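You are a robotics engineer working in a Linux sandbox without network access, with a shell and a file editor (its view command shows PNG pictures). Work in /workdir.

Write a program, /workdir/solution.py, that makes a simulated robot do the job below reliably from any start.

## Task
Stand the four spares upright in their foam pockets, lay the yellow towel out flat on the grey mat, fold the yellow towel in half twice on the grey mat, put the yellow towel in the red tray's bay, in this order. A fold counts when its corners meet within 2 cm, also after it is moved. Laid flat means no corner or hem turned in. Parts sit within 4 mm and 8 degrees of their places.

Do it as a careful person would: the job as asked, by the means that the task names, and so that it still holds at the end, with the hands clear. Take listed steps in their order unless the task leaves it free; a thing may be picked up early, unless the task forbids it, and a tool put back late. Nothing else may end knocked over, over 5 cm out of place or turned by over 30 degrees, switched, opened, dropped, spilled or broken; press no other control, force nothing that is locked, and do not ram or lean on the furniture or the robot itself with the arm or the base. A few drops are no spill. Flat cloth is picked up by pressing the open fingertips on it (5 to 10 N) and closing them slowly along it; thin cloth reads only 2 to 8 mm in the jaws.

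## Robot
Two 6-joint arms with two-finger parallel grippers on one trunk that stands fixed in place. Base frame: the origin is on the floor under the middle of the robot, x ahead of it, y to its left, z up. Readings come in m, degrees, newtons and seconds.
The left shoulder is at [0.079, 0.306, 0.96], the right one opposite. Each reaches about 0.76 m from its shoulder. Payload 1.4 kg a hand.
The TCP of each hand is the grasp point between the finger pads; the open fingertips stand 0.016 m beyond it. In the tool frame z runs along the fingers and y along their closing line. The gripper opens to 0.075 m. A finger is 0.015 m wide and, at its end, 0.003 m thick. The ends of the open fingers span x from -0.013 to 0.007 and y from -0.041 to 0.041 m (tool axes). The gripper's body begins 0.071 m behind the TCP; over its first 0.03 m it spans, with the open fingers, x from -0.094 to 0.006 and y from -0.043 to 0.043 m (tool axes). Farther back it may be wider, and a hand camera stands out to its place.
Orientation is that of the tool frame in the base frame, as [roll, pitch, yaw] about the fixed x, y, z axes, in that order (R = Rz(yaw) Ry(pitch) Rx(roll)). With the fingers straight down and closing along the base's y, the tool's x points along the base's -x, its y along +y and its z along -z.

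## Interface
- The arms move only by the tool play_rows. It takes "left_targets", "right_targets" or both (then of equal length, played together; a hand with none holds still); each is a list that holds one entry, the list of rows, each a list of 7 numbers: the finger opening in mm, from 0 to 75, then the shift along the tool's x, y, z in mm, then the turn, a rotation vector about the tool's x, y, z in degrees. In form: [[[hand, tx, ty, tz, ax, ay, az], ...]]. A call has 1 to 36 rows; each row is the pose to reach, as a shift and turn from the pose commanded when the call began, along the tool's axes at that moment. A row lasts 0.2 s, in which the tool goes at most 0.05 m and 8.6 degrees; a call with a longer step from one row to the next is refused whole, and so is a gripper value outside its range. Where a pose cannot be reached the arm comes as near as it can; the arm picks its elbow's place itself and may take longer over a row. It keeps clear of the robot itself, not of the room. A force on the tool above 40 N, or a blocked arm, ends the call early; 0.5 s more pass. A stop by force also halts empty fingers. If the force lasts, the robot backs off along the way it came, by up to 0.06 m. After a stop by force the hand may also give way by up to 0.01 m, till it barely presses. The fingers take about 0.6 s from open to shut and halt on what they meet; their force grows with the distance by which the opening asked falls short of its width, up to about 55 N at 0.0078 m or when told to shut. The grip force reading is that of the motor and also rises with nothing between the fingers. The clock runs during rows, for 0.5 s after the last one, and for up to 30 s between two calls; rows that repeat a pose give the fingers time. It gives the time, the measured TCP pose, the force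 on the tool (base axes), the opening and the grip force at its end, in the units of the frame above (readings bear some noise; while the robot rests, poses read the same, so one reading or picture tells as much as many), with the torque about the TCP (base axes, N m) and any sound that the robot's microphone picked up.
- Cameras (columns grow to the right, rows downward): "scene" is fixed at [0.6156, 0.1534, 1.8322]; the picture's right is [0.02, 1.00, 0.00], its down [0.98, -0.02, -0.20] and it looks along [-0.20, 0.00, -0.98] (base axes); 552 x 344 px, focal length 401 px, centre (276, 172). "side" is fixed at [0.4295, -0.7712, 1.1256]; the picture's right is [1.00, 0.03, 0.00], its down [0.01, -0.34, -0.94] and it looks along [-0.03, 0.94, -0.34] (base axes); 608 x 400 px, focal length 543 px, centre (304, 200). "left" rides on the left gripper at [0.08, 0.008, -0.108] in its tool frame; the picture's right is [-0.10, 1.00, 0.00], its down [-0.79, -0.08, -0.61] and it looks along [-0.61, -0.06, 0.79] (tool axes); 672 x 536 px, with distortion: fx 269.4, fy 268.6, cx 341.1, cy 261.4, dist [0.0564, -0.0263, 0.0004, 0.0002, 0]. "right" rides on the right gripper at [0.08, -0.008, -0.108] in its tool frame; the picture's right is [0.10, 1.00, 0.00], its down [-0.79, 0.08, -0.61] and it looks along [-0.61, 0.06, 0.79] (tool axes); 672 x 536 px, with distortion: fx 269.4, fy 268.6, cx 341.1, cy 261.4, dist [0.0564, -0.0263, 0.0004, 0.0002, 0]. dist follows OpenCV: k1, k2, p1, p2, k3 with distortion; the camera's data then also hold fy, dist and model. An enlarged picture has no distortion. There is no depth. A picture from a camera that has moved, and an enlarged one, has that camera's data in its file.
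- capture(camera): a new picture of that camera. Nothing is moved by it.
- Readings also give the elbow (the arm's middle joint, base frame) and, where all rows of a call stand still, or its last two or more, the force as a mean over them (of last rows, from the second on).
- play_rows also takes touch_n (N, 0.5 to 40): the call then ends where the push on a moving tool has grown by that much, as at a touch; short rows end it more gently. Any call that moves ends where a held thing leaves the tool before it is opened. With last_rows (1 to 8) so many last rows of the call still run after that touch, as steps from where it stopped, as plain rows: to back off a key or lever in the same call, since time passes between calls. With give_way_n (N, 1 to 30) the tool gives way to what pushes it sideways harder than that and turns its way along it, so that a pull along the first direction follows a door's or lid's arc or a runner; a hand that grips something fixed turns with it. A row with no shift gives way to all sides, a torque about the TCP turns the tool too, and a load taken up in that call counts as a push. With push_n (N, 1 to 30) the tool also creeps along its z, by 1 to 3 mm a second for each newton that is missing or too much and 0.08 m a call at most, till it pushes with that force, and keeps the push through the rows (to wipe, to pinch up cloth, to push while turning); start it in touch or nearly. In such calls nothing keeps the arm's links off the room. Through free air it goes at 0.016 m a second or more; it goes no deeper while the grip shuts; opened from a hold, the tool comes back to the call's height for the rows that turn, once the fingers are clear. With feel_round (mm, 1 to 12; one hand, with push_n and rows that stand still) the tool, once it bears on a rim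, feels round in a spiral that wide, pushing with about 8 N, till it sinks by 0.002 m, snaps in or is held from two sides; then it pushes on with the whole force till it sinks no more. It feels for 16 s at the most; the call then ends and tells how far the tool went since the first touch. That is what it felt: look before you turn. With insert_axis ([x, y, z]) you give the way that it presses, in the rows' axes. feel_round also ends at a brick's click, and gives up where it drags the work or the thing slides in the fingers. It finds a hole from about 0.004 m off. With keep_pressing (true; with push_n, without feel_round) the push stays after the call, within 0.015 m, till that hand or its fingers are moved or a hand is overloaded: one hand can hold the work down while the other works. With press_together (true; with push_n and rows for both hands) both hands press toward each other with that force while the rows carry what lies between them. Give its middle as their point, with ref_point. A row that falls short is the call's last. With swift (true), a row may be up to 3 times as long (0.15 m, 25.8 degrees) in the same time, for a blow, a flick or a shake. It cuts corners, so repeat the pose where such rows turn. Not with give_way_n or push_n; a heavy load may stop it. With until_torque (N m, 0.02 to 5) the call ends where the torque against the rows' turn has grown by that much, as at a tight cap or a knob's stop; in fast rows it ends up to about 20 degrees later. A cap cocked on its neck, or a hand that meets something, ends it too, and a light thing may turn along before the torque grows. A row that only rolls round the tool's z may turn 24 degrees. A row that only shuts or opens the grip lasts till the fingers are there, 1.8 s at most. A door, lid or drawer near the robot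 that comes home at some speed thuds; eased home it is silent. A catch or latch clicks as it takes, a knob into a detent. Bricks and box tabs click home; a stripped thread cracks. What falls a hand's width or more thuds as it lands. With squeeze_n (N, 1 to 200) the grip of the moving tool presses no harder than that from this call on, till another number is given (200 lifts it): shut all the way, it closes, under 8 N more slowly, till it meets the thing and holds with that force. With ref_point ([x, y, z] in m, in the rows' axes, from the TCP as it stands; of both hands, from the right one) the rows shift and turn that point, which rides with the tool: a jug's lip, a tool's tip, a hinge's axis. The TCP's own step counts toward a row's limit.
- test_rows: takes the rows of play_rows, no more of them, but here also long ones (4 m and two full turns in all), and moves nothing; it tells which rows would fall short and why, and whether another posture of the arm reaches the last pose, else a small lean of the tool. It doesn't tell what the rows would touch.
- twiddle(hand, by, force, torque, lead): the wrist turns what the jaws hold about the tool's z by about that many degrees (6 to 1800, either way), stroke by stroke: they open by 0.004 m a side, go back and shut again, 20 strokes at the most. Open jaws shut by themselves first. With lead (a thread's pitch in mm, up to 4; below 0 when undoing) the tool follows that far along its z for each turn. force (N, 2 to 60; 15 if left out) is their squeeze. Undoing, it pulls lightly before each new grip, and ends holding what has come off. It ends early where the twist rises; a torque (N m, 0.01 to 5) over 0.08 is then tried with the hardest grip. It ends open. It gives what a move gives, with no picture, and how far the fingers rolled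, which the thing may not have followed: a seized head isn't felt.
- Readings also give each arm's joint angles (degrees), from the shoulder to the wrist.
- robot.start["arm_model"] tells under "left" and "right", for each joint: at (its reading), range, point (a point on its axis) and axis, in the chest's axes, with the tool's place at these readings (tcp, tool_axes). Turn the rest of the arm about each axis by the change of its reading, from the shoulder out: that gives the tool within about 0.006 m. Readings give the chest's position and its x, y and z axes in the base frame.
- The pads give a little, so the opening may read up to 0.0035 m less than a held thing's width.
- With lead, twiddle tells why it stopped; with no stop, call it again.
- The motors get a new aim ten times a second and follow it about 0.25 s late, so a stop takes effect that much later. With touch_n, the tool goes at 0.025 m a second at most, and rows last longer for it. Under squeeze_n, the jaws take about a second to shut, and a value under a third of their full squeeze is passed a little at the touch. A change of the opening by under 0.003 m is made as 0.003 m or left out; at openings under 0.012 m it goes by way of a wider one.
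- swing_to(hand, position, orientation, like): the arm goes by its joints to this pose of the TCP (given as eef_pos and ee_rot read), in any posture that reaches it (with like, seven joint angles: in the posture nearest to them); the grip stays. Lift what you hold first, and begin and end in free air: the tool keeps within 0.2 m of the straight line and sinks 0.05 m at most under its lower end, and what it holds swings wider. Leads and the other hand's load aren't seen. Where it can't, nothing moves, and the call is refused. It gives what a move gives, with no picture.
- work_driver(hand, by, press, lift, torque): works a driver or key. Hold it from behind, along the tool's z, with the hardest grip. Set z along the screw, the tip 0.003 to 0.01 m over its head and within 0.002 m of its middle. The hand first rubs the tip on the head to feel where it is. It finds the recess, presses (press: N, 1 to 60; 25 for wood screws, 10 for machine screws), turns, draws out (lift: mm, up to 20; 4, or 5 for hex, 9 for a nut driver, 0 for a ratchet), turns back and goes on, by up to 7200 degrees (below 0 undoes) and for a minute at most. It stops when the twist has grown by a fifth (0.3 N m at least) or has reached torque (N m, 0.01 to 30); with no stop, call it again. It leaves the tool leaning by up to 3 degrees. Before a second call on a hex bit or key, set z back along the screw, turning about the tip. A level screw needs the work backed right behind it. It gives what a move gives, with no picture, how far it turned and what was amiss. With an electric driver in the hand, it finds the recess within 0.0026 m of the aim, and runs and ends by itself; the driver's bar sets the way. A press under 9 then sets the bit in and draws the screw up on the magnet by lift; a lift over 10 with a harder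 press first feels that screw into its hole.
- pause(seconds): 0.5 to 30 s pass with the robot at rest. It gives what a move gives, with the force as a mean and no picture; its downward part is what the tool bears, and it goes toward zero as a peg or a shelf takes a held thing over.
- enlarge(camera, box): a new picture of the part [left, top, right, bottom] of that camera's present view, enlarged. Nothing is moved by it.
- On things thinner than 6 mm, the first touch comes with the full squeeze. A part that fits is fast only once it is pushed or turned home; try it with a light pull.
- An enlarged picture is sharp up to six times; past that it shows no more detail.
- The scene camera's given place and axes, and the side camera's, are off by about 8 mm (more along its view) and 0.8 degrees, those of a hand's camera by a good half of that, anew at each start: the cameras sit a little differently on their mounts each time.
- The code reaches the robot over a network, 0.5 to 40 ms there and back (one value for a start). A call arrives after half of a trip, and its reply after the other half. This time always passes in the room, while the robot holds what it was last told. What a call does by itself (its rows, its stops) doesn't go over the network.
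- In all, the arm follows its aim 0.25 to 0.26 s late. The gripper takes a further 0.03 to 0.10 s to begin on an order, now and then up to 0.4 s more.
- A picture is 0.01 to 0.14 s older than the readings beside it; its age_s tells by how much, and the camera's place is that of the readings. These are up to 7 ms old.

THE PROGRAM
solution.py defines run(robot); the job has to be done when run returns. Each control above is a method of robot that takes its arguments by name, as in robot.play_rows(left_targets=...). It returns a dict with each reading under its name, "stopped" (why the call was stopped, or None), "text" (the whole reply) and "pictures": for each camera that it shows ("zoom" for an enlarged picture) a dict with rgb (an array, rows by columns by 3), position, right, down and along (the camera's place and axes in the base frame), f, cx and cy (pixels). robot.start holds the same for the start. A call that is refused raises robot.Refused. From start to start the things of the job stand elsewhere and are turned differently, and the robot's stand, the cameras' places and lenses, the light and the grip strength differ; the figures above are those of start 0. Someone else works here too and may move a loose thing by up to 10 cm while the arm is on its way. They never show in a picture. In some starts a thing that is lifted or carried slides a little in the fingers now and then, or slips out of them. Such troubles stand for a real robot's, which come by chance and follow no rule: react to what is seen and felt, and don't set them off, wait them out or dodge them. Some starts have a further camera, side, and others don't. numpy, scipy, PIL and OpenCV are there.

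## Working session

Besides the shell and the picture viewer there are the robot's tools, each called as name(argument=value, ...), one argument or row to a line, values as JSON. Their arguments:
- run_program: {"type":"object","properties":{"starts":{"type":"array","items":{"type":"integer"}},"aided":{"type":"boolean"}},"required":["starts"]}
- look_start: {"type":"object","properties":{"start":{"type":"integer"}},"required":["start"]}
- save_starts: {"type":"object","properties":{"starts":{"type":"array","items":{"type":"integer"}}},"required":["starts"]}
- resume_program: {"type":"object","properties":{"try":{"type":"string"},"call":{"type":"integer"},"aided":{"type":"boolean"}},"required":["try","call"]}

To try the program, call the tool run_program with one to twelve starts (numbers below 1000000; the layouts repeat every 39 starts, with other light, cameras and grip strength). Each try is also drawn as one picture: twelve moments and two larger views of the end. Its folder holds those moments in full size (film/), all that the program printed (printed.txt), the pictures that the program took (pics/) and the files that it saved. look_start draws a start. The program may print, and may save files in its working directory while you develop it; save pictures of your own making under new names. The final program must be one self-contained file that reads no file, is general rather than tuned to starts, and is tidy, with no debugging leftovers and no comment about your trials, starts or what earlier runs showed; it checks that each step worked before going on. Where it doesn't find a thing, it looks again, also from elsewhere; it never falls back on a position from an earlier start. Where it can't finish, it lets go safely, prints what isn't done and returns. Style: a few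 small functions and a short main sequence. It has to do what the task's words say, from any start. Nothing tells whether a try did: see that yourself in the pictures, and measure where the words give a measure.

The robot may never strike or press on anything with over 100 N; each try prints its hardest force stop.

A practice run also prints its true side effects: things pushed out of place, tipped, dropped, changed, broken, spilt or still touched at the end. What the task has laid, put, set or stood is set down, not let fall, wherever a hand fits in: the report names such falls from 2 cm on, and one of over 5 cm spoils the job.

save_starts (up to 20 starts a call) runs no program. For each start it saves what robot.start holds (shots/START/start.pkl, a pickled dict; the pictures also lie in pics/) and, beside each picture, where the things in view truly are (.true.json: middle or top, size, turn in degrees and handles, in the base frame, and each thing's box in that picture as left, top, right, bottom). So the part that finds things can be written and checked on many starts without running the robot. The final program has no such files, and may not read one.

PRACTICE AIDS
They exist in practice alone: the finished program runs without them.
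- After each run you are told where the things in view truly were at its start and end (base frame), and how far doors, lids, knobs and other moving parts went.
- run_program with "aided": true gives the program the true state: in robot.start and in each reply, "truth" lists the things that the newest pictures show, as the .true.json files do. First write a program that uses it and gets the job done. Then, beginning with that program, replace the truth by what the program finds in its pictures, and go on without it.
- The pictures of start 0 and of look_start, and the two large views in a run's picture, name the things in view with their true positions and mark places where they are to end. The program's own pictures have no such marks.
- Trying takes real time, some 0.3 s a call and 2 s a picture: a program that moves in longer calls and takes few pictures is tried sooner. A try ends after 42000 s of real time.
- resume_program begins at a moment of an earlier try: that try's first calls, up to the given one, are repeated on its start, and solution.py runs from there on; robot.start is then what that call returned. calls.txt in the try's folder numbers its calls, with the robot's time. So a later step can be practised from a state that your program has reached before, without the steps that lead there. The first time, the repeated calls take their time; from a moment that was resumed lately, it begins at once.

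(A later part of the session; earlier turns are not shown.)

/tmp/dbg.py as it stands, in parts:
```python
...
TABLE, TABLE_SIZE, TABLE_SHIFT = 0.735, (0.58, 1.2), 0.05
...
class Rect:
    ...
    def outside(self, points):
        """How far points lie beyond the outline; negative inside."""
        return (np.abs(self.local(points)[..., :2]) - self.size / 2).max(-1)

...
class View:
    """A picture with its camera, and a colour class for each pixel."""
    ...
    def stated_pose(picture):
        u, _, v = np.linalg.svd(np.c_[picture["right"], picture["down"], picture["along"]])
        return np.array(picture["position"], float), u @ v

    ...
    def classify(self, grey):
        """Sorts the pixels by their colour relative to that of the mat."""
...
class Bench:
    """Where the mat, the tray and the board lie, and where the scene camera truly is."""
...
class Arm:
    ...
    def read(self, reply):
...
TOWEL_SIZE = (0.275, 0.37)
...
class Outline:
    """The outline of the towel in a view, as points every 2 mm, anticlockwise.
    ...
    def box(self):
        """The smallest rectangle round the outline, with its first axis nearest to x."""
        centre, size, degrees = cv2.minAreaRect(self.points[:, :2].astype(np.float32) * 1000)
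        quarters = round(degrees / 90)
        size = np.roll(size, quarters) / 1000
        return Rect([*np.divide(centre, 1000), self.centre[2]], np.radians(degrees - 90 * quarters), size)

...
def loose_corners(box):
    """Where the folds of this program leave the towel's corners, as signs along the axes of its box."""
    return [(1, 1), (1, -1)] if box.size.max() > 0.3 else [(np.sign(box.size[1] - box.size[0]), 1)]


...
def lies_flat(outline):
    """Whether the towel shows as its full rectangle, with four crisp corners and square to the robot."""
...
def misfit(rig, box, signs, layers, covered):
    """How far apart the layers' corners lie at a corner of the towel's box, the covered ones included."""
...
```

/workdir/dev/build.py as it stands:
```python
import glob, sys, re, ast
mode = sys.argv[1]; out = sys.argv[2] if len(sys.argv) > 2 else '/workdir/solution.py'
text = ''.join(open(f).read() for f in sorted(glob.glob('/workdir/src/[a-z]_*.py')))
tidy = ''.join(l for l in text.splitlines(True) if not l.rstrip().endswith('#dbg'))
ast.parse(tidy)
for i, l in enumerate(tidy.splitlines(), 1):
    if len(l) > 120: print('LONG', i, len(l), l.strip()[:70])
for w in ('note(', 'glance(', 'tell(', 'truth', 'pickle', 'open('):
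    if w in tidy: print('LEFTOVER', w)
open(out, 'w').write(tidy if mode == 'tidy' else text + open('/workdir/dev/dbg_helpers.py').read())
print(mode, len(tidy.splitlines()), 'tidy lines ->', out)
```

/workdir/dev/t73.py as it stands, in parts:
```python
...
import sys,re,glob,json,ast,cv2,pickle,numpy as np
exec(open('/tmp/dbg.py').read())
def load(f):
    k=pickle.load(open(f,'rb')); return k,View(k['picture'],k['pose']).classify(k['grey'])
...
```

run_program(
  starts=[38,197,202,204,205,206,208,209,213,215,221,226],
)

```text
start 38: the program ran to its end; ended at 1481 s after 800 calls; force stops 1, the hardest at 56 N; side effects: none; picture: runs/035_start38/film.png
truly, at the start (base frame, m): small solder reel middle [0.633, 0.309, 0.761], turned 51.0 degrees; flux jar middle [0.352, 0.45, 0.757], turned -124.0 degrees; crimp box middle [0.632, 0.41, 0.76], turned 70.0 degrees; white run capacitor middle [0.388, 0.31, 0.772], turned -7.0 degrees; yellow towel middle [0.476, 0.071, 0.758], its own corners [[0.492, 0.158, 0.738], [0.549, 0.065, 0.739], [0.512, -0.079, 0.738], [0.528, 0.134, 0.765]], 26% lying open; grey mat top [0.54, 0.085, 0.735], turned -90.0 degrees; red tray's bay top [0.557, -0.245, 0.739], turned -90.0 degrees; narrow spares board middle [0.495, 0.37, 0.739], turned -90.0 degrees; red call-out tray middle [0.515, -0.245, 0.75], turned -90.0 degrees
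truly, at the end (base frame, m): small solder reel middle [0.381, -0.16, 0.758], turned -20.0 degrees; flux jar middle [0.381, -0.214, 0.758], turned 64.0 degrees; crimp box middle [0.381, -0.272, 0.757], turned 91.0 degrees; white run capacitor middle [0.381, -0.326, 0.769], turned -123.0 degrees; yellow towel middle [0.534, 0.11, 0.742], its own corners [[0.544, 0.284, 0.738], [0.445, 0.307, 0.738], [0.405, -0.069, 0.738], [0.644, -0.002, 0.778]], 72% lying open; grey mat top [0.54, 0.085, 0.735], turned -90.0 degrees; red tray's bay top [0.557, -0.244, 0.739], turned -90.0 degrees; red call-out tray middle [0.515, -0.244, 0.75], turned -90.0 degrees
Trying again: a move was stopped
Trying again: a move was stopped
Trying again: the pinch missed the towel or one of its layers
Trying again: no long side of the towel was found
Not done: the towel does not lie folded in the bay.

start 197: the program ran to its end; ended at 1088 s after 597 calls; force stops 0; side effects: none; picture: runs/035_start197/film.png
truly, at the start (base frame, m): small solder reel middle [0.307, 0.483, 0.761], turned 177.0 degrees; flux jar middle [0.338, 0.59, 0.757], turned -53.0 degrees; crimp box middle [0.485, 0.467, 0.76], turned 26.0 degrees; white run capacitor middle [0.479, 0.536, 0.772], turned -145.0 degrees; yellow towel middle [0.426, 0.221, 0.758], its own corners [[0.442, 0.308, 0.738], [0.499, 0.215, 0.739], [0.462, 0.071, 0.738], [0.478, 0.284, 0.765]], 26% lying open; grey mat top [0.49, 0.235, 0.735], turned -90.0 degrees; red tray's bay top [0.507, -0.095, 0.739], turned -90.0 degrees; red call-out tray middle [0.465, -0.095, 0.75], turned -90.0 degrees; narrow spares board middle [0.454, 0.516, 0.739], turned -87.0 degrees
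truly, at the end (base frame, m): small solder reel middle [0.329, -0.011, 0.758], turned 119.0 degrees; flux jar middle [0.328, -0.065, 0.758], turned 143.0 degrees; crimp box middle [0.329, -0.122, 0.757], turned 90.0 degrees; white run capacitor middle [0.329, -0.176, 0.769], turned 130.0 degrees; yellow towel middle [0.519, -0.092, 0.751], its own corners [[0.431, -0.024, 0.746], [0.441, -0.023, 0.742], [0.443, -0.021, 0.759], [0.433, -0.023, 0.753]], 26% lying open; grey mat top [0.49, 0.235, 0.735], turned -90.0 degrees; red tray's bay top [0.505, -0.094, 0.739], turned -90.0 degrees; red call-out tray middle [0.463, -0.094, 0.75], turned -90.0 degrees; narrow spares board middle [0.454, 0.517, 0.739], turned -87.0 degrees

start 202: the program crashed; ended at 597 s after 343 calls; force stops 0; side effects: none; picture: runs/035_start202/film.png
truly, at the start (base frame, m): small solder reel middle [0.651, 0.466, 0.761], turned 94.0 degrees; flux jar middle [0.463, 0.398, 0.761], turned -51.0 degrees; crimp box middle [0.562, 0.502, 0.76], turned -57.0 degrees; white run capacitor middle [0.497, 0.563, 0.75], turned 4.0 degrees; yellow towel middle [0.476, 0.171, 0.758], its own corners [[0.492, 0.258, 0.738], [0.549, 0.165, 0.739], [0.512, 0.021, 0.738], [0.528, 0.234, 0.765]], 26% lying open; grey mat top [0.54, 0.185, 0.735], turned -90.0 degrees; red tray's bay top [0.557, -0.145, 0.739], turned -90.0 degrees; red call-out tray middle [0.515, -0.145, 0.75], turned -90.0 degrees; narrow spares board middle [0.495, 0.458, 0.739], turned -85.0 degrees
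truly, at the end (base frame, m): small solder reel middle [0.379, -0.061, 0.758], turned 39.0 degrees; flux jar middle [0.379, -0.115, 0.758], turned -134.0 degrees; crimp box middle [0.38, -0.173, 0.757], turned -89.0 degrees; white run capacitor middle [0.379, -0.227, 0.769], turned 161.0 degrees; yellow towel middle [0.475, 0.238, 0.755], its own corners [[0.455, 0.332, 0.752], [0.421, 0.327, 0.746], [0.432, 0.333, 0.746], [0.393, 0.273, 0.741]], 24% lying open; grey mat top [0.54, 0.185, 0.735], turned -90.0 degrees; red tray's bay top [0.556, -0.144, 0.739], turned -90.0 degrees; red call-out tray middle [0.514, -0.144, 0.75], turned -90.0 degrees
Trying again: the capacitor is not where it was seen
Traceback (most recent call last):
  File "solution.py", line 2096, in run
    towel_stowed = spares_stand and put_towel_away(rig)
                                    ~~~~~~~~~~~~~~^^^^^
  File "solution.py", line 2076, in put_towel_away
    covered = steps[-1](rig, outline) or []
              ~~~~~~~~~^^^^^^^^^^^^^^
  File "solution.py", line 1893, in spread_towel
    find_long_side(rig, outline).lay(TOWEL_SIZE[0] - 0.02, 0.008)
    ~~~~~~~~~~~~~~^^^^^^^^^^^^^^
  File "solution.py", line 1876, in find_long_side
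    line = (chosen or take_lowest_corner(rig, holder)) and Line(rig)
                      ~~~~~~~~~~~~~~~~~~^^^^^^^^^^^^^
  File "solution.py", line 1795, in take_lowest_corner
    if (arm.pose[0] - lowest(outline).point) @ way > APART:
                      ~~~~~~^^^^^^^^^
  File "solution.py", line 1785, in lowest
    return min(outline.corners(), key=lambda corner: corner.point @ way + 0.015 * min(corner.flaw, 4))
ValueError: min() iterable argument is empty

start 204: the program ran to its end; ended at 454 s after 311 calls; force stops 0; side effects: none; picture: runs/035_start204/film.png
truly, at the start (base frame, m): small solder reel middle [0.246, 0.474, 0.761], turned 13.0 degrees; flux jar middle [0.343, 0.463, 0.761], turned 143.0 degrees; crimp box middle [0.494, 0.369, 0.76], turned 7.0 degrees; white run capacitor middle [0.373, 0.39, 0.772], turned -50.0 degrees; yellow towel middle [0.326, 0.121, 0.758], its own corners [[0.342, 0.208, 0.738], [0.399, 0.115, 0.739], [0.362, -0.029, 0.738], [0.378, 0.184, 0.765]], 26% lying open; grey mat top [0.39, 0.135, 0.735], turned -90.0 degrees; red tray's bay top [0.407, -0.195, 0.739], turned -90.0 degrees; narrow spares board middle [0.339, 0.429, 0.739], turned -89.0 degrees; red call-out tray middle [0.365, -0.195, 0.75], turned -90.0 degrees; blue t-shirt middle [0.526, 0.617, 0.781], its own corners (two of the hem, then the upper outer ends) [[0.569, 0.715, 0.737], [0.55, 0.683, 0.736], [0.486, 0.714, 0.766], [0.5, 0.713, 0.739]], the middle of its top edge [0.505, 0.558, 0.814], 12% lying open
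truly, at the end (base frame, m): small solder reel middle [0.231, -0.111, 0.758], turned -40.0 degrees; flux jar middle [0.231, -0.165, 0.758], turned -8.0 degrees; crimp box middle [0.229, -0.223, 0.757], turned -89.0 degrees; white run capacitor middle [0.229, -0.277, 0.769], turned -145.0 degrees; yellow towel middle [0.326, 0.121, 0.758], its own corners [[0.342, 0.208, 0.738], [0.399, 0.115, 0.739], [0.362, -0.029, 0.738], [0.378, 0.184, 0.765]], 26% lying open; grey mat top [0.39, 0.135, 0.735], turned -90.0 degrees; red tray's bay top [0.407, -0.195, 0.739], turned -90.0 degrees; red call-out tray middle [0.365, -0.194, 0.75], turned -90.0 degrees; narrow spares board middle [0.339, 0.429, 0.739], turned -89.0 degrees; insulating tape middle [0.6, -0.67, 0.969], turned 0.0 degrees
Trying again: the solder reel did not get to its pocket
Trying again: the solder reel did not get to its pocket
Trying again: the solder reel did not get to its pocket
Trying again: the solder reel did not get to its pocket
Trying again: the solder reel did not get to its pocket
Trying again: the solder reel did not get to its pocket
Not done: not all four spares stand in their pockets.
Not done: the towel does not lie folded in the bay.

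start 205: the program ran to its end; ended at 1459 s after 764 calls; force stops 0; side effects: none; picture: runs/035_start205/film.png
truly, at the start (base frame, m): small solder reel middle [0.451, 0.344, 0.758], turned -106.0 degrees; flux jar middle [0.367, 0.457, 0.761], turned 106.0 degrees; crimp box middle [0.455, 0.458, 0.76], turned 73.0 degrees; white run capacitor middle [0.58, 0.474, 0.772], turned 99.0 degrees; yellow towel middle [0.476, 0.121, 0.758], its own corners [[0.492, 0.208, 0.738], [0.549, 0.115, 0.739], [0.512, -0.029, 0.738], [0.528, 0.184, 0.765]], 26% lying open; grey mat top [0.54, 0.135, 0.735], turned -90.0 degrees; red tray's bay top [0.557, -0.195, 0.739], turned -90.0 degrees; red call-out tray middle [0.515, -0.195, 0.75], turned -90.0 degrees; narrow spares board middle [0.495, 0.42, 0.739], turned -90.0 degrees
truly, at the end (base frame, m): small solder reel middle [0.379, -0.111, 0.758], turned 111.0 degrees; flux jar middle [0.38, -0.166, 0.758], turned 9.0 degrees; crimp box middle [0.38, -0.223, 0.757], turned 91.0 degrees; white run capacitor middle [0.38, -0.276, 0.769], turned -9.0 degrees; yellow towel middle [0.56, -0.194, 0.752], its own corners [[0.469, -0.127, 0.744], [0.487, -0.143, 0.742], [0.475, -0.129, 0.757], [0.473, -0.128, 0.751]], 26% lying open; grey mat top [0.54, 0.135, 0.735], turned -90.0 degrees; red tray's bay top [0.557, -0.195, 0.739], turned -90.0 degrees; red call-out tray middle [0.515, -0.195, 0.75], turned -90.0 degrees
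Trying again: no long side of the towel was found

start 206: the program ran to its end; ended at 639 s after 353 calls; force stops 0; side effects: none; picture: runs/035_start206/film.png
truly, at the start (base frame, m): small solder reel middle [0.244, 0.499, 0.758], turned -39.0 degrees; flux jar middle [0.539, 0.407, 0.757], turned -98.0 degrees; crimp box middle [0.295, 0.425, 0.76], turned -58.0 degrees; white run capacitor middle [0.477, 0.458, 0.772], turned -93.0 degrees; yellow towel middle [0.376, 0.171, 0.758], its own corners [[0.392, 0.258, 0.738], [0.449, 0.165, 0.739], [0.412, 0.021, 0.738], [0.428, 0.234, 0.765]], 26% lying open; grey mat top [0.44, 0.185, 0.735], turned -90.0 degrees; red tray's bay top [0.457, -0.145, 0.739], turned -90.0 degrees; red call-out tray middle [0.415, -0.145, 0.75], turned -90.0 degrees; narrow spares board middle [0.414, 0.483, 0.739], turned -89.0 degrees
truly, at the end (base frame, m): small solder reel middle [0.281, -0.062, 0.758], turned -137.0 degrees; flux jar middle [0.281, -0.116, 0.758], turned 81.0 degrees; crimp box middle [0.281, -0.173, 0.757], turned -89.0 degrees; white run capacitor middle [0.28, -0.226, 0.769], turned 129.0 degrees; yellow towel middle [0.465, -0.144, 0.752], its own corners [[0.394, -0.068, 0.771], [0.389, -0.074, 0.774], [0.388, -0.074, 0.742], [0.393, -0.076, 0.747]], 26% lying open; grey mat top [0.44, 0.185, 0.735], turned -90.0 degrees; red tray's bay top [0.457, -0.145, 0.739], turned -90.0 degrees; red call-out tray middle [0.415, -0.145, 0.75], turned -90.0 degrees; narrow spares board middle [0.414, 0.483, 0.739], turned -89.0 degrees; insulating tape middle [0.65, -0.54, 0.969], turned 0.0 degrees

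start 208: the program ran to its end; ended at 1413 s after 735 calls; force stops 0; side effects: none; picture: runs/035_start208/film.png
truly, at the start (base frame, m): small solder reel middle [0.363, 0.382, 0.761], turned 0.0 degrees; flux jar middle [0.354, 0.32, 0.761], turned 161.0 degrees; crimp box middle [0.597, 0.293, 0.757], turned -68.0 degrees; white run capacitor middle [0.476, 0.473, 0.75], turned 4.0 degrees; yellow towel middle [0.476, 0.071, 0.758], its own corners [[0.492, 0.158, 0.738], [0.549, 0.065, 0.739], [0.512, -0.079, 0.738], [0.528, 0.134, 0.765]], 26% lying open; grey mat top [0.54, 0.085, 0.735], turned -90.0 degrees; red tray's bay top [0.557, -0.245, 0.739], turned -90.0 degrees; red call-out tray middle [0.515, -0.245, 0.75], turned -90.0 degrees; narrow spares board middle [0.502, 0.365, 0.739], turned -87.0 degrees
truly, at the end (base frame, m): small solder reel middle [0.38, -0.162, 0.758], turned -39.0 degrees; flux jar middle [0.381, -0.218, 0.758], turned 37.0 degrees; crimp box middle [0.381, -0.275, 0.757], turned -89.0 degrees; white run capacitor middle [0.381, -0.329, 0.769], turned -89.0 degrees; yellow towel middle [0.571, -0.251, 0.751], its own corners [[0.495, -0.17, 0.748], [0.506, -0.172, 0.742], [0.504, -0.169, 0.761], [0.504, -0.169, 0.754]], 27% lying open; grey mat top [0.54, 0.085, 0.735], turned -90.0 degrees; red tray's bay top [0.558, -0.247, 0.739], turned -90.0 degrees; red call-out tray middle [0.516, -0.247, 0.75], turned -90.0 degrees
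Trying again: the pinch missed the towel or one of its layers
Trying again: a move was stopped
Trying again: a move was stopped
Trying again: no long side of the towel was found
Trying again: no long side of the towel was found
Trying again: the pinch missed the towel or one of its layers

start 209: the program ran to its end; ended at 889 s after 491 calls; force stops 0; side effects: none; picture: runs/035_start209/film.png
truly, at the start (base frame, m): small solder reel middle [0.343, 0.455, 0.761], turned 37.0 degrees; flux jar middle [0.229, 0.564, 0.761], turned 179.0 degrees; crimp box middle [0.297, 0.59, 0.758], turned -174.0 degrees; white run capacitor middle [0.459, 0.476, 0.772], turned -3.0 degrees; yellow towel middle [0.326, 0.221, 0.758], its own corners [[0.342, 0.308, 0.738], [0.399, 0.215, 0.739], [0.362, 0.071, 0.738], [0.378, 0.284, 0.765]], 26% lying open; grey mat top [0.39, 0.235, 0.735], turned -90.0 degrees; red tray's bay top [0.407, -0.095, 0.739], turned -90.0 degrees; red call-out tray middle [0.365, -0.095, 0.75], turned -90.0 degrees; narrow spares board middle [0.369, 0.518, 0.739], turned -88.0 degrees
truly, at the end (base frame, m): small solder reel middle [0.244, -0.069, 0.758], turned -75.0 degrees; flux jar middle [0.239, -0.123, 0.758], turned 49.0 degrees; crimp box middle [0.232, -0.18, 0.757], turned 84.0 degrees; white run capacitor middle [0.226, -0.233, 0.769], turned -100.0 degrees; yellow towel middle [0.431, -0.166, 0.751], its own corners [[0.345, -0.093, 0.745], [0.355, -0.097, 0.742], [0.347, -0.1, 0.759], [0.34, -0.106, 0.752]], 27% lying open; grey mat top [0.39, 0.235, 0.735], turned -90.0 degrees; red tray's bay top [0.412, -0.17, 0.739], turned -96.0 degrees; red call-out tray middle [0.37, -0.165, 0.75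], turned -96.0 degrees; insulating tape middle [0.6, -0.49, 0.969], turned 0.0 degrees; narrow spares board middle [0.369, 0.518, 0.739], turned -88.0 degrees; insulating tape middle [0.6, -0.57, 0.969], turned 0.0 degrees
Trying again: the foam is not where it was seen

start 213: the program ran to its end; ended at 488 s after 366 calls; force stops 0; side effects: none; picture: runs/035_start213/film.png
truly, at the start (base frame, m): small solder reel middle [0.493, 0.472, 0.761], turned -3.0 degrees; flux jar middle [0.337, 0.474, 0.761], turned -114.0 degrees; crimp box middle [0.322, 0.398, 0.759], turned -171.0 degrees; white run capacitor middle [0.652, 0.51, 0.75], turned 89.0 degrees; yellow towel middle [0.426, 0.171, 0.758], its own corners [[0.442, 0.258, 0.738], [0.499, 0.165, 0.739], [0.462, 0.021, 0.738], [0.478, 0.234, 0.765]], 26% lying open; grey mat top [0.49, 0.185, 0.735], turned -90.0 degrees; red tray's bay top [0.507, -0.145, 0.739], turned -90.0 degrees; red call-out tray middle [0.465, -0.145, 0.75], turned -90.0 degrees; narrow spares board middle [0.445, 0.47, 0.739], turned -90.0 degrees
truly, at the end (base frame, m): small solder reel middle [0.296, -0.064, 0.758], turned -80.0 degrees; flux jar middle [0.289, -0.117, 0.758], turned 91.0 degrees; crimp box middle [0.284, -0.175, 0.757], turned 84.0 degrees; white run capacitor middle [0.373, -0.149, 0.754], turned 89.0 degrees; yellow towel middle [0.426, 0.171, 0.758], its own corners [[0.442, 0.258, 0.738], [0.499, 0.165, 0.739], [0.462, 0.021, 0.738], [0.478, 0.234, 0.765]], 26% lying open; grey mat top [0.49, 0.185, 0.735], turned -90.0 degrees; red tray's bay top [0.462, -0.166, 0.739], turned -96.0 degrees; red call-out tray middle [0.421, -0.162, 0.75], turned -96.0 degrees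; narrow spares board middle [0.445, 0.47, 0.739], turned -90.0 degrees
Trying again: the foam is not where it was seen
Trying again: the capacitor is not where it was seen
Trying again: the capacitor is not where it was seen
Trying again: the capacitor is not where it was seen
Trying again: the capacitor is not where it was seen
Trying again: the capacitor is not where it was seen
Trying again: the capacitor is not where it was seen
Not done: not all four spares stand in their pockets.
Not done: the towel does not lie folded in the bay.

start 215: the program ran to its end; ended at 1406 s after 731 calls; force stops 0; side effects: none; picture: runs/035_start215/film.png
truly, at the start (base frame, m): small solder reel middle [0.315, 0.46, 0.761], turned 175.0 degrees; flux jar middle [0.292, 0.346, 0.758], turned -64.0 degrees; crimp box middle [0.471, 0.388, 0.76], turned 76.0 degrees; white run capacitor middle [0.445, 0.467, 0.772], turned -54.0 degrees; yellow towel middle [0.426, 0.121, 0.758], its own corners [[0.442, 0.208, 0.738], [0.499, 0.115, 0.739], [0.462, -0.029, 0.738], [0.478, 0.184, 0.765]], 26% lying open; grey mat top [0.49, 0.135, 0.735], turned -90.0 degrees; red tray's bay top [0.507, -0.195, 0.739], turned -90.0 degrees; narrow spares board middle [0.437, 0.423, 0.739], turned -90.0 degrees; red call-out tray middle [0.465, -0.195, 0.75], turned -90.0 degrees
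truly, at the end (base frame, m): small solder reel middle [0.33, -0.113, 0.758], turned 142.0 degrees; flux jar middle [0.332, -0.167, 0.758], turned 171.0 degrees; crimp box middle [0.331, -0.224, 0.757], turned -90.0 degrees; white run capacitor middle [0.332, -0.279, 0.769], turned 177.0 degrees; yellow towel middle [0.395, 0.107, 0.753], its own corners [[0.321, 0.018, 0.738], [0.313, 0.093, 0.74], [0.336, 0.19, 0.738], [0.377, 0.213, 0.742]], 27% lying open; grey mat top [0.49, 0.135, 0.735], turned -90.0 degrees; red tray's bay top [0.508, -0.196, 0.739], turned -90.0 degrees; red call-out tray middle [0.466, -0.196, 0.75], turned -90.0 degrees; narrow spares board middle [0.438, 0.426, 0.739], turned -90.0 degrees
Trying again: a move was stopped
Trying again: no long side of the towel was found
Not done: the towel does not lie folded in the bay.

start 221: the program ran to its end; ended at 449 s after 344 calls; force stops 0; side effects: none; picture: runs/035_start221/film.png
truly, at the start (base frame, m): small solder reel middle [0.664, 0.303, 0.758], turned 149.0 degrees; flux jar middle [0.417, 0.224, 0.761], turned -170.0 degrees; crimp box middle [0.503, 0.277, 0.76], turned -132.0 degrees; white run capacitor middle [0.489, 0.175, 0.75], turned 172.0 degrees; yellow towel middle [0.476, -0.029, 0.758], its own corners [[0.492, 0.058, 0.738], [0.549, -0.035, 0.739], [0.512, -0.179, 0.738], [0.528, 0.034, 0.765]], 26% lying open; grey mat top [0.54, -0.015, 0.735], turned -90.0 degrees; red tray's bay top [0.557, -0.345, 0.739], turned -90.0 degrees; narrow spares board middle [0.492, 0.277, 0.739], turned -92.0 degrees; red call-out tray middle [0.515, -0.345, 0.75], turned -90.0 degrees
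truly, at the end (base frame, m): small solder reel middle [0.353, -0.341, 0.758], turned 75.0 degrees; flux jar middle [0.36, -0.392, 0.758], turned 131.0 degrees; crimp box middle [0.369, -0.452, 0.757], turned 97.0 degrees; white run capacitor middle [0.382, -0.421, 0.783], turned -122.0 degrees; yellow towel middle [0.476, -0.029, 0.757], its own corners [[0.492, 0.058, 0.738], [0.549, -0.035, 0.739], [0.512, -0.179, 0.738], [0.529, 0.034, 0.765]], 26% lying open; grey mat top [0.54, -0.015, 0.735], turned -90.0 degrees; red tray's bay top [0.541, -0.399, 0.739], turned -82.0 degrees; red call-out tray middle [0.499, -0.405, 0.75], turned -82.0 degrees; narrow spares board middle [0.492, 0.277, 0.739], turned -92.0 degrees
Trying again: a move was stopped
Trying again: the foam is not where it was seen
Trying again: the capacitor is not where it was seen
Trying again: the capacitor is not where it was seen
Trying again: the capacitor is not in the fingers
Trying again: the capacitor is not in the fingers
Trying again: the capacitor is not where it was seen
Trying again: the capacitor is not where it was seen
Not done: not all four spares stand in their pockets.
Not done: the towel does not lie folded in the bay.

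start 226: the program ran to its end; ended at 1350 s after 706 calls; force stops 0; side effects: none; picture: runs/035_start226/film.png
truly, at the start (base frame, m): small solder reel middle [0.45, 0.262, 0.761], turned 128.0 degrees; flux jar middle [0.672, 0.267, 0.757], turned 1.0 degrees; crimp box middle [0.583, 0.257, 0.76], turned 144.0 degrees; white run capacitor middle [0.413, 0.196, 0.772], turned 50.0 degrees; yellow towel middle [0.476, -0.029, 0.758], its own corners [[0.492, 0.058, 0.738], [0.549, -0.035, 0.739], [0.512, -0.179, 0.738], [0.528, 0.034, 0.765]], 26% lying open; grey mat top [0.54, -0.015, 0.735], turned -90.0 degrees; red tray's bay top [0.557, -0.345, 0.739], turned -90.0 degrees; red call-out tray middle [0.515, -0.345, 0.75], turned -90.0 degrees; narrow spares board middle [0.493, 0.243, 0.739], turned -97.0 degrees
truly, at the end (base frame, m): small solder reel middle [0.38, -0.262, 0.758], turned 47.0 degrees; flux jar middle [0.38, -0.316, 0.758], turned -71.0 degrees; crimp box middle [0.379, -0.374, 0.757], turned 89.0 degrees; white run capacitor middle [0.381, -0.426, 0.769], turned -55.0 degrees; yellow towel middle [0.567, -0.345, 0.752], its own corners [[0.48, -0.271, 0.751], [0.494, -0.27, 0.742], [0.485, -0.28, 0.764], [0.482, -0.284, 0.758]], 28% lying open; grey mat top [0.54, -0.015, 0.735], turned -90.0 degrees; red tray's bay top [0.557, -0.345, 0.739], turned -90.0 degrees; red call-out tray middle [0.515, -0.345, 0.75], turned -90.0 degrees; narrow spares board middle [0.493, 0.254, 0.739], turned -97.0 degrees
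Trying again: the hand did not get to the towel's hem
Trying again: a move was stopped
```

```bash
cd /workdir; for k in 38 197 202 204 205 206 208 209 213 215 221 226; do echo $k $(stat -c %y runs/035_start$k/calls.txt | cut -c12-19) $(ls runs/035_start$k/pics | wc -l); done; head -5 runs/035_start38/calls.txt; cat runs/035_start38/pics/$(ls runs/035_start38/pics | grep json | sed -n 30p)
```

```text
38 00:00:00 496
197 00:00:00 396
202 00:00:00 286
204 00:00:00 386
205 00:00:00 468
206 00:00:00 272
208 00:00:00 456
209 00:00:00 346
213 00:00:00 450
215 00:00:00 444
221 00:00:00 450
226 00:00:00 426
1 2.8 s play_rows
2 2.8 s capture
3 7.7 s play_rows
4 7.7 s capture
5 7.8 s capture
{"position": [0.3164, -0.0383, 0.9236], "right": [-0.7598, 0.6501, -0.0025], "down": [0.49, 0.5752, 0.655], "along": [0.4273, 0.4964, -0.7556], "f": 269.4, "cx": 341.1, "cy": 261.4, "fy": 268.6, "dist": [0.0564, -0.0263, 0.0004, 0.0002, 0], "model": "radial", "age_s": 0.027}
```

```bash
cd /workdir; python dev/build.py debug /tmp/dbg.py; cat > dev/rp.py <<'E'
# offline access to the pictures of a tidy run
import sys,re,glob,json,cv2,pickle,numpy as np
sys.path[:0]=['/workdir']
exec(open('/tmp/dbg.py').read()); from mont import mont
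cv2.setNumThreads(1); np.set_printoptions(precision=4,suppress=True,linewidth=200)
OUT=[]
def note(*a): OUT.append(' '.join(map(str,a)))
def pic(f):
    j=json.load(open(f[:-3]+'json')); j['rgb']=cv2.imread(f)[...,::-1].copy(); return j
class Run:
    def __init__(s,d):
        s.d=d; s.files=sorted(glob.glob(f'runs/{d}/pics/*.png'),key=lambda f:int(f.split('/')[-1].split('_')[0])); s.files=[f for f in s.files if '/000_' not in f]
        s.scene=pic(f'runs/{d}/pics/000_scene.png'); s.bench=Bench(pic(s.files[0])); s.js=[json.load(open(f[:-3]+'json')) for f in s.files]
        s.calls=[l.split() for l in open(f'runs/{d}/calls.txt')]; s.times=[float(c[1]) for c in s.calls if c[3] in('capture','enlarge')]
    def is_scene(s,i): return 'zoom' in s.files[i] and s.js[i]['position'][2]>1.4
    def view(s,i):
        p=pic(s.files[i]); e=s.bench.eye
        return View(p,(e[0],e[1]@View.stated_pose(s.scene)[1].T@View.stated_pose(p)[1])).classify(s.bench.grey)
    def radius(s,i):
        j=s.js[i]; return min(j['cx'],j['cy'])/j['f']*(j['position'][2]-TABLE)/abs(j['along'][2])
    def im(s,i,w=300):
        im=cv2.imread(s.files[i]); im=np.clip(im*min(3,230/np.percentile(im,99)),0,255).astype(np.uint8); im=cv2.resize(im,(w,int(w*.66)),interpolation=cv2.INTER_AREA)
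        cv2.putText(im,f"{s.d.split('start')[1]}:{i} t={s.times[i]:.0f}",(2,12),0,0.42,(0,0,255),1); return im
E
cat > dev/t74.py <<'E'
exec(open('dev/rp.py').read())
class R: pass
for d in sys.argv[1:]:
    r=Run('035_start'+d); print('==',d,r.bench.mat.centre,len(r.files),len(r.times))
    for i in range(1,len(r.files)-1):
        if r.is_scene(i) and r.is_scene(i+1) and .22<r.radius(i)<.33 and r.radius(i+1)>.36:
            try: o=Outline(r.view(i))
            except Trouble as e: print(i,e); continue
            b=o.box(); line=f"{i} t={r.times[i]:.0f} box {(b.size*1000).round()} yaw {np.degrees(b.yaw):.0f} area {o.area/np.prod(TOWEL_SIZE):.3f} fill {o.area/np.prod(b.size):.2f} out {1000*r.bench.mat.outside(o.points).max():.0f}"
            rig=R(); rig.bench=r.bench; rig.kept=0; k=i+2; rig.overview=lambda c,rad:r.view(k)
            for signs in loose_corners(b):
                if k<len(r.files) and r.is_scene(k) and r.radius(k)<.12:
                    try: line+=f" misfit {1000*misfit(rig,b,signs,4//len(loose_corners(b)),[]):.0f}"
                    except Exception as e: line+=' err'
                    k+=1
            if o.area>.9*np.prod(TOWEL_SIZE): f=lies_flat(o); line+=f" flat {f} "+' '.join(OUT[-1].split(']')[1].split()[2:])
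            print('  ',line)
E
(python dev/t74.py 38 197 202 205 206 > /tmp/a.txt 2>&1 & python dev/t74.py 208 209 215 226 > /tmp/b.txt 2>&1; wait); cat /tmp/a.txt /tmp/b.txt
```

```text
debug 2105 tidy lines -> /tmp/dbg.py
== 38 [0.5249 0.0807 0.735 ] 244 244
   98 t=274 box [161. 243.] yaw 21 area 0.238 fill 0.62 out -75
   106 t=377 box [279. 376.] yaw -2 area 0.989 fill 0.96 out -16 flat True 0.0109 [0.6, 0.7, 1.0, 1.3
   108 t=377 box [279. 376.] yaw -2 area 0.989 fill 0.96 out -16 flat True 0.0114 [0.7, 0.7, 0.8, 1.0
   115 t=414 box [144. 383.] yaw -1 area 0.499 fill 0.92 out -5 misfit 1
   121 t=448 box [140. 195.] yaw -4 area 0.248 fill 0.92 out 1 misfit 25
   128 t=526 box [182. 383.] yaw -3 area 0.587 fill 0.86 out -123
   136 t=638 box [280. 376.] yaw 0 area 0.990 fill 0.96 out -20 flat False 0.0109 [0.6, 0.8, 0.9, 2.0
   138 t=638 box [280. 376.] yaw 0 area 0.990 fill 0.96 out -20 flat True 0.0108 [0.4, 0.7, 0.8, 0.9
   142 t=663 box [276. 377.] yaw -1 area 0.984 fill 0.96 out -21 flat False 0.0141 [0.5, 0.7, 1.0, 1.9
   144 t=663 box [276. 377.] yaw -1 area 0.984 fill 0.96 out -22 flat False 0.0143 [0.5, 0.6, 0.9, 1.1
   148 t=702 box [282. 378.] yaw 0 area 1.007 fill 0.96 out 1 flat True 0.0124 [0.8, 0.8, 0.9, 0.9
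   155 t=740 box [139. 380.] yaw -2 area 0.498 fill 0.96 out -11 misfit 2
   161 t=772 box [139. 198.] yaw -7 area 0.251 fill 0.93 out -6 misfit 28
   170 t=882 box [281. 378.] yaw -2 area 1.005 fill 0.96 out -6 flat True 0.0125 [0.6, 0.7, 0.9, 1.3
   177 t=918 box [142. 382.] yaw -0 area 0.504 fill 0.95 out -11 misfit 3
   183 t=950 box [148. 189.] yaw -3 area 0.263 fill 0.96 out -2 misfit 31
   187 t=983 box [150. 188.] yaw -5 area 0.261 fill 0.94 out -8
   190 t=1010 box [73. 32.] yaw -44 area 0.018 fill 0.77 out -82 misfit 46
   194 t=1028 box [39. 77.] yaw 32 area 0.023 fill 0.76 out -68 misfit 58
   198 t=1054 box [222. 208.] yaw 19 area 0.323 fill 0.71 out -41
   203 t=1126 box [218. 455.] yaw -31 area 0.523 fill 0.54 out -35
   209 t=1196 box [229. 447.] yaw -8 area 0.560 fill 0.56 out -50
   213 t=1236 box [279. 381.] yaw 8 area 0.996 fill 0.96 out -17 flat False 0.0154 [0.7, 0.9, 0.9, 1.5
   217 t=1275 box [279. 379.] yaw -3 area 0.992 fill 0.95 out -9 flat True 0.0108 [0.7, 0.7, 1.1, 1.2
   224 t=1312 box [138. 382.] yaw -1 area 0.497 fill 0.96 out -10 misfit 2
   230 t=1343 box [149. 187.] yaw -2 area 0.262 fill 0.96 out 2 misfit 54
   240 t=1479 box [235. 378.] yaw -4 area 0.705 fill 0.81 out -91
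== 197 [0.4975 0.2266 0.735 ] 194 194
== 202 [0.5374 0.1764 0.735 ] 139 139
   105 t=319 box [161. 245.] yaw 21 area 0.239 fill 0.62 out -74
   115 t=436 box [276. 378.] yaw 1 area 0.937 fill 0.91 out -32 flat False 0.0311 [0.7, 0.8, 0.8, 0.9
   119 t=477 box [279. 380.] yaw 3 area 0.994 fill 0.95 out -15 flat False 0.0148 [0.5, 1.0, 1.1, 1.4
   126 t=514 box [142. 383.] yaw 1 area 0.500 fill 0.94 out -17 misfit 2
   132 t=548 box [145. 201.] yaw -0 area 0.264 fill 0.92 out -17 misfit 31
   136 t=580 box [18. 27.] yaw -14 area 0.003 fill 0.63 out -144 misfit 59
== 205 [0.5476 0.1507 0.735 ] 230 230
   227 t=1457 box [164. 147.] yaw -4 area 0.199 fill 0.84 out 59
== 206 [0.4408 0.1848 0.735 ] 132 132
   84 t=256 box [160. 242.] yaw 22 area 0.231 fill 0.61 out -76
   89 t=328 box [370. 278.] yaw 40 area 0.656 fill 0.65 out -78
   93 t=371 box [274. 363.] yaw 3 area 0.749 fill 0.77 out -74
   101 t=475 box [280. 377.] yaw -4 area 0.972 fill 0.94 out -57 flat False 0.0202 [0.6, 0.8, 0.8, 1.1
   105 t=515 box [276. 378.] yaw 4 area 0.989 fill 0.96 out -78 flat True 0.0121 [1.0, 1.1, 1.1, 1.2
   112 t=552 box [139. 382.] yaw -1 area 0.496 fill 0.95 out -88 misfit 2
   118 t=582 box [140. 191.] yaw -1 area 0.248 fill 0.94 out -91 misfit 16
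   121 t=601 box [190. 141.] yaw -2 area 0.243 fill 0.92 out -62
   125 t=638 box [213. 131.] yaw -33 area 0.196 fill 0.71 out 76
   129 t=638 box [172. 151.] yaw -9 area 0.202 fill 0.79 out 69
== 208 [0.5482 0.0801 0.735 ] 224 224
== 209 [0.3831 0.2223 0.735 ] 169 169
   164 t=887 box [199. 155.] yaw -3 area 0.283 fill 0.93 out 142 misfit 7
== 215 [0.5015 0.1262 0.735 ] 218 218
   87 t=253 box [157. 245.] yaw 22 area 0.232 fill 0.62 out -77
   95 t=363 box [281. 376.] yaw -0 area 0.937 fill 0.90 out -16 flat False 0.0343 [0.5, 0.6, 1.2, 2.4
   99 t=401 box [280. 377.] yaw -2 area 0.984 fill 0.95 out -17 flat False 0.0165 [0.7, 0.8, 0.8, 1.0
   103 t=438 box [278. 377.] yaw 2 area 0.990 fill 0.96 out -17 flat True 0.0113 [0.4, 0.5, 0.8, 1.1
   110 t=475 box [142. 383.] yaw -0 area 0.501 fill 0.94 out -26 misfit 13
   116 t=506 box [139. 196.] yaw 3 area 0.250 fill 0.93 out -27 misfit 34
   122 t=579 box [274. 351.] yaw -40 area 0.554 fill 0.59 out -77
   130 t=692 box [275. 378.] yaw 1 area 0.976 fill 0.95 out -29 flat False 0.0526 [0.5, 0.8, 1.0, 3.2
   134 t=730 box [280. 375.] yaw 2 area 0.990 fill 0.96 out -18 flat False 0.0181 [0.7, 0.8, 0.9, 1.8
   138 t=766 box [280. 379.] yaw -1 area 1.011 fill 0.97 out -14 flat True 0.0089 [0.6, 0.7, 0.9, 0.9
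   145 t=803 box [138. 381.] yaw -2 area 0.499 fill 0.97 out -24 misfit 2
   151 t=834 box [145. 195.] yaw -2 area 0.262 fill 0.95 out -27 misfit 18
   154 t=854 box [194. 142.] yaw -2 area 0.259 fill 0.95 out -14
   163 t=947 box [168. 392.] yaw -3 area 0.461 fill 0.71 out -126
   169 t=1024 box [186. 394.] yaw -0 area 0.586 fill 0.81 out -116
   180 t=1182 box [279. 377.] yaw 1 area 1.000 fill 0.97 out -31 flat True 0.0116 [0.7, 0.8, 0.9, 1.1
   187 t=1219 box [140. 386.] yaw -1 area 0.499 fill 0.94 out -28 misfit 13
   193 t=1250 box [151. 194.] yaw 1 area 0.266 fill 0.92 out -22 misfit 21
   196 t=1270 box [193. 160.] yaw -0 area 0.275 fill 0.91 out -17 misfit 19
   200 t=1307 box [200. 107.] yaw -11 area 0.154 fill 0.74 out 31
   205 t=1336 box [204. 100.] yaw -22 area 0.153 fill 0.76 out 33
   214 t=1404 box [168. 201.] yaw -22 area 0.253 fill 0.76 out -26
== 226 [ 0.5483 -0.0063  0.735 ] 209 209
   83 t=239 box [160. 244.] yaw 21 area 0.239 fill 0.62 out -75
   91 t=346 box [278. 379.] yaw 2 area 0.997 fill 0.96 out -6 flat True 0.0087 [0.7, 0.7, 0.8, 1.1
   98 t=380 box [143. 382.] yaw -3 area 0.497 fill 0.93 out -16 misfit 10 misfit 8
   105 t=420 box [143. 189.] yaw -7 area 0.251 fill 0.95 out -10 misfit 48
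   112 t=495 box [142. 369.] yaw 2 area 0.381 fill 0.74 out -128
   124 t=653 box [273. 384.] yaw -25 area 0.631 fill 0.61 out -55
   127 t=670 box [273. 384.] yaw -25 area 0.632 fill 0.61 out -55
   133 t=744 box [213. 353.] yaw -15 area 0.451 fill 0.61 out -93
   143 t=851 box [279. 379.] yaw 3 area 0.960 fill 0.93 out -25 flat False 0.0354 [0.7, 0.7, 0.9, 1.3
   147 t=889 box [281. 376.] yaw 1 area 0.991 fill 0.95 out -5 flat True 0.0108 [0.5, 0.7, 0.8, 0.9
   154 t=925 box [145. 377.] yaw -1 area 0.501 fill 0.93 out -12 misfit 14 misfit 19
   164 t=1048 box [198. 389.] yaw -7 area 0.576 fill 0.76 out -110
   167 t=1072 box [203. 378.] yaw -11 area 0.582 fill 0.77 out -91
   173 t=1142 box [280. 378.] yaw -5 area 0.977 fill 0.94 out -26 flat False 0.0164 [0.7, 0.9, 0.9, 1.2
   177 t=1178 box [281. 377.] yaw -4 area 0.986 fill 0.95 out -13 flat False 0.0142 [0.6, 0.8, 0.9, 1.5
   181 t=1214 box [277. 377.] yaw 2 area 0.991 fill 0.97 out -9 flat True 0.0125 [0.6, 0.8, 0.8, 0.8
   188 t=1249 box [137. 381.] yaw -1 area 0.497 fill 0.97 out -20 misfit 2 misfit 5
   195 t=1289 box [144. 188.] yaw -4 area 0.253 fill 0.95 out -12 misfit 11
   198 t=1308 box [189. 144.] yaw -8 area 0.255 fill 0.95 out -11 misfit 13
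   202 t=1348 box [196. 165.] yaw -11 area 0.270 fill 0.85 out 69
```

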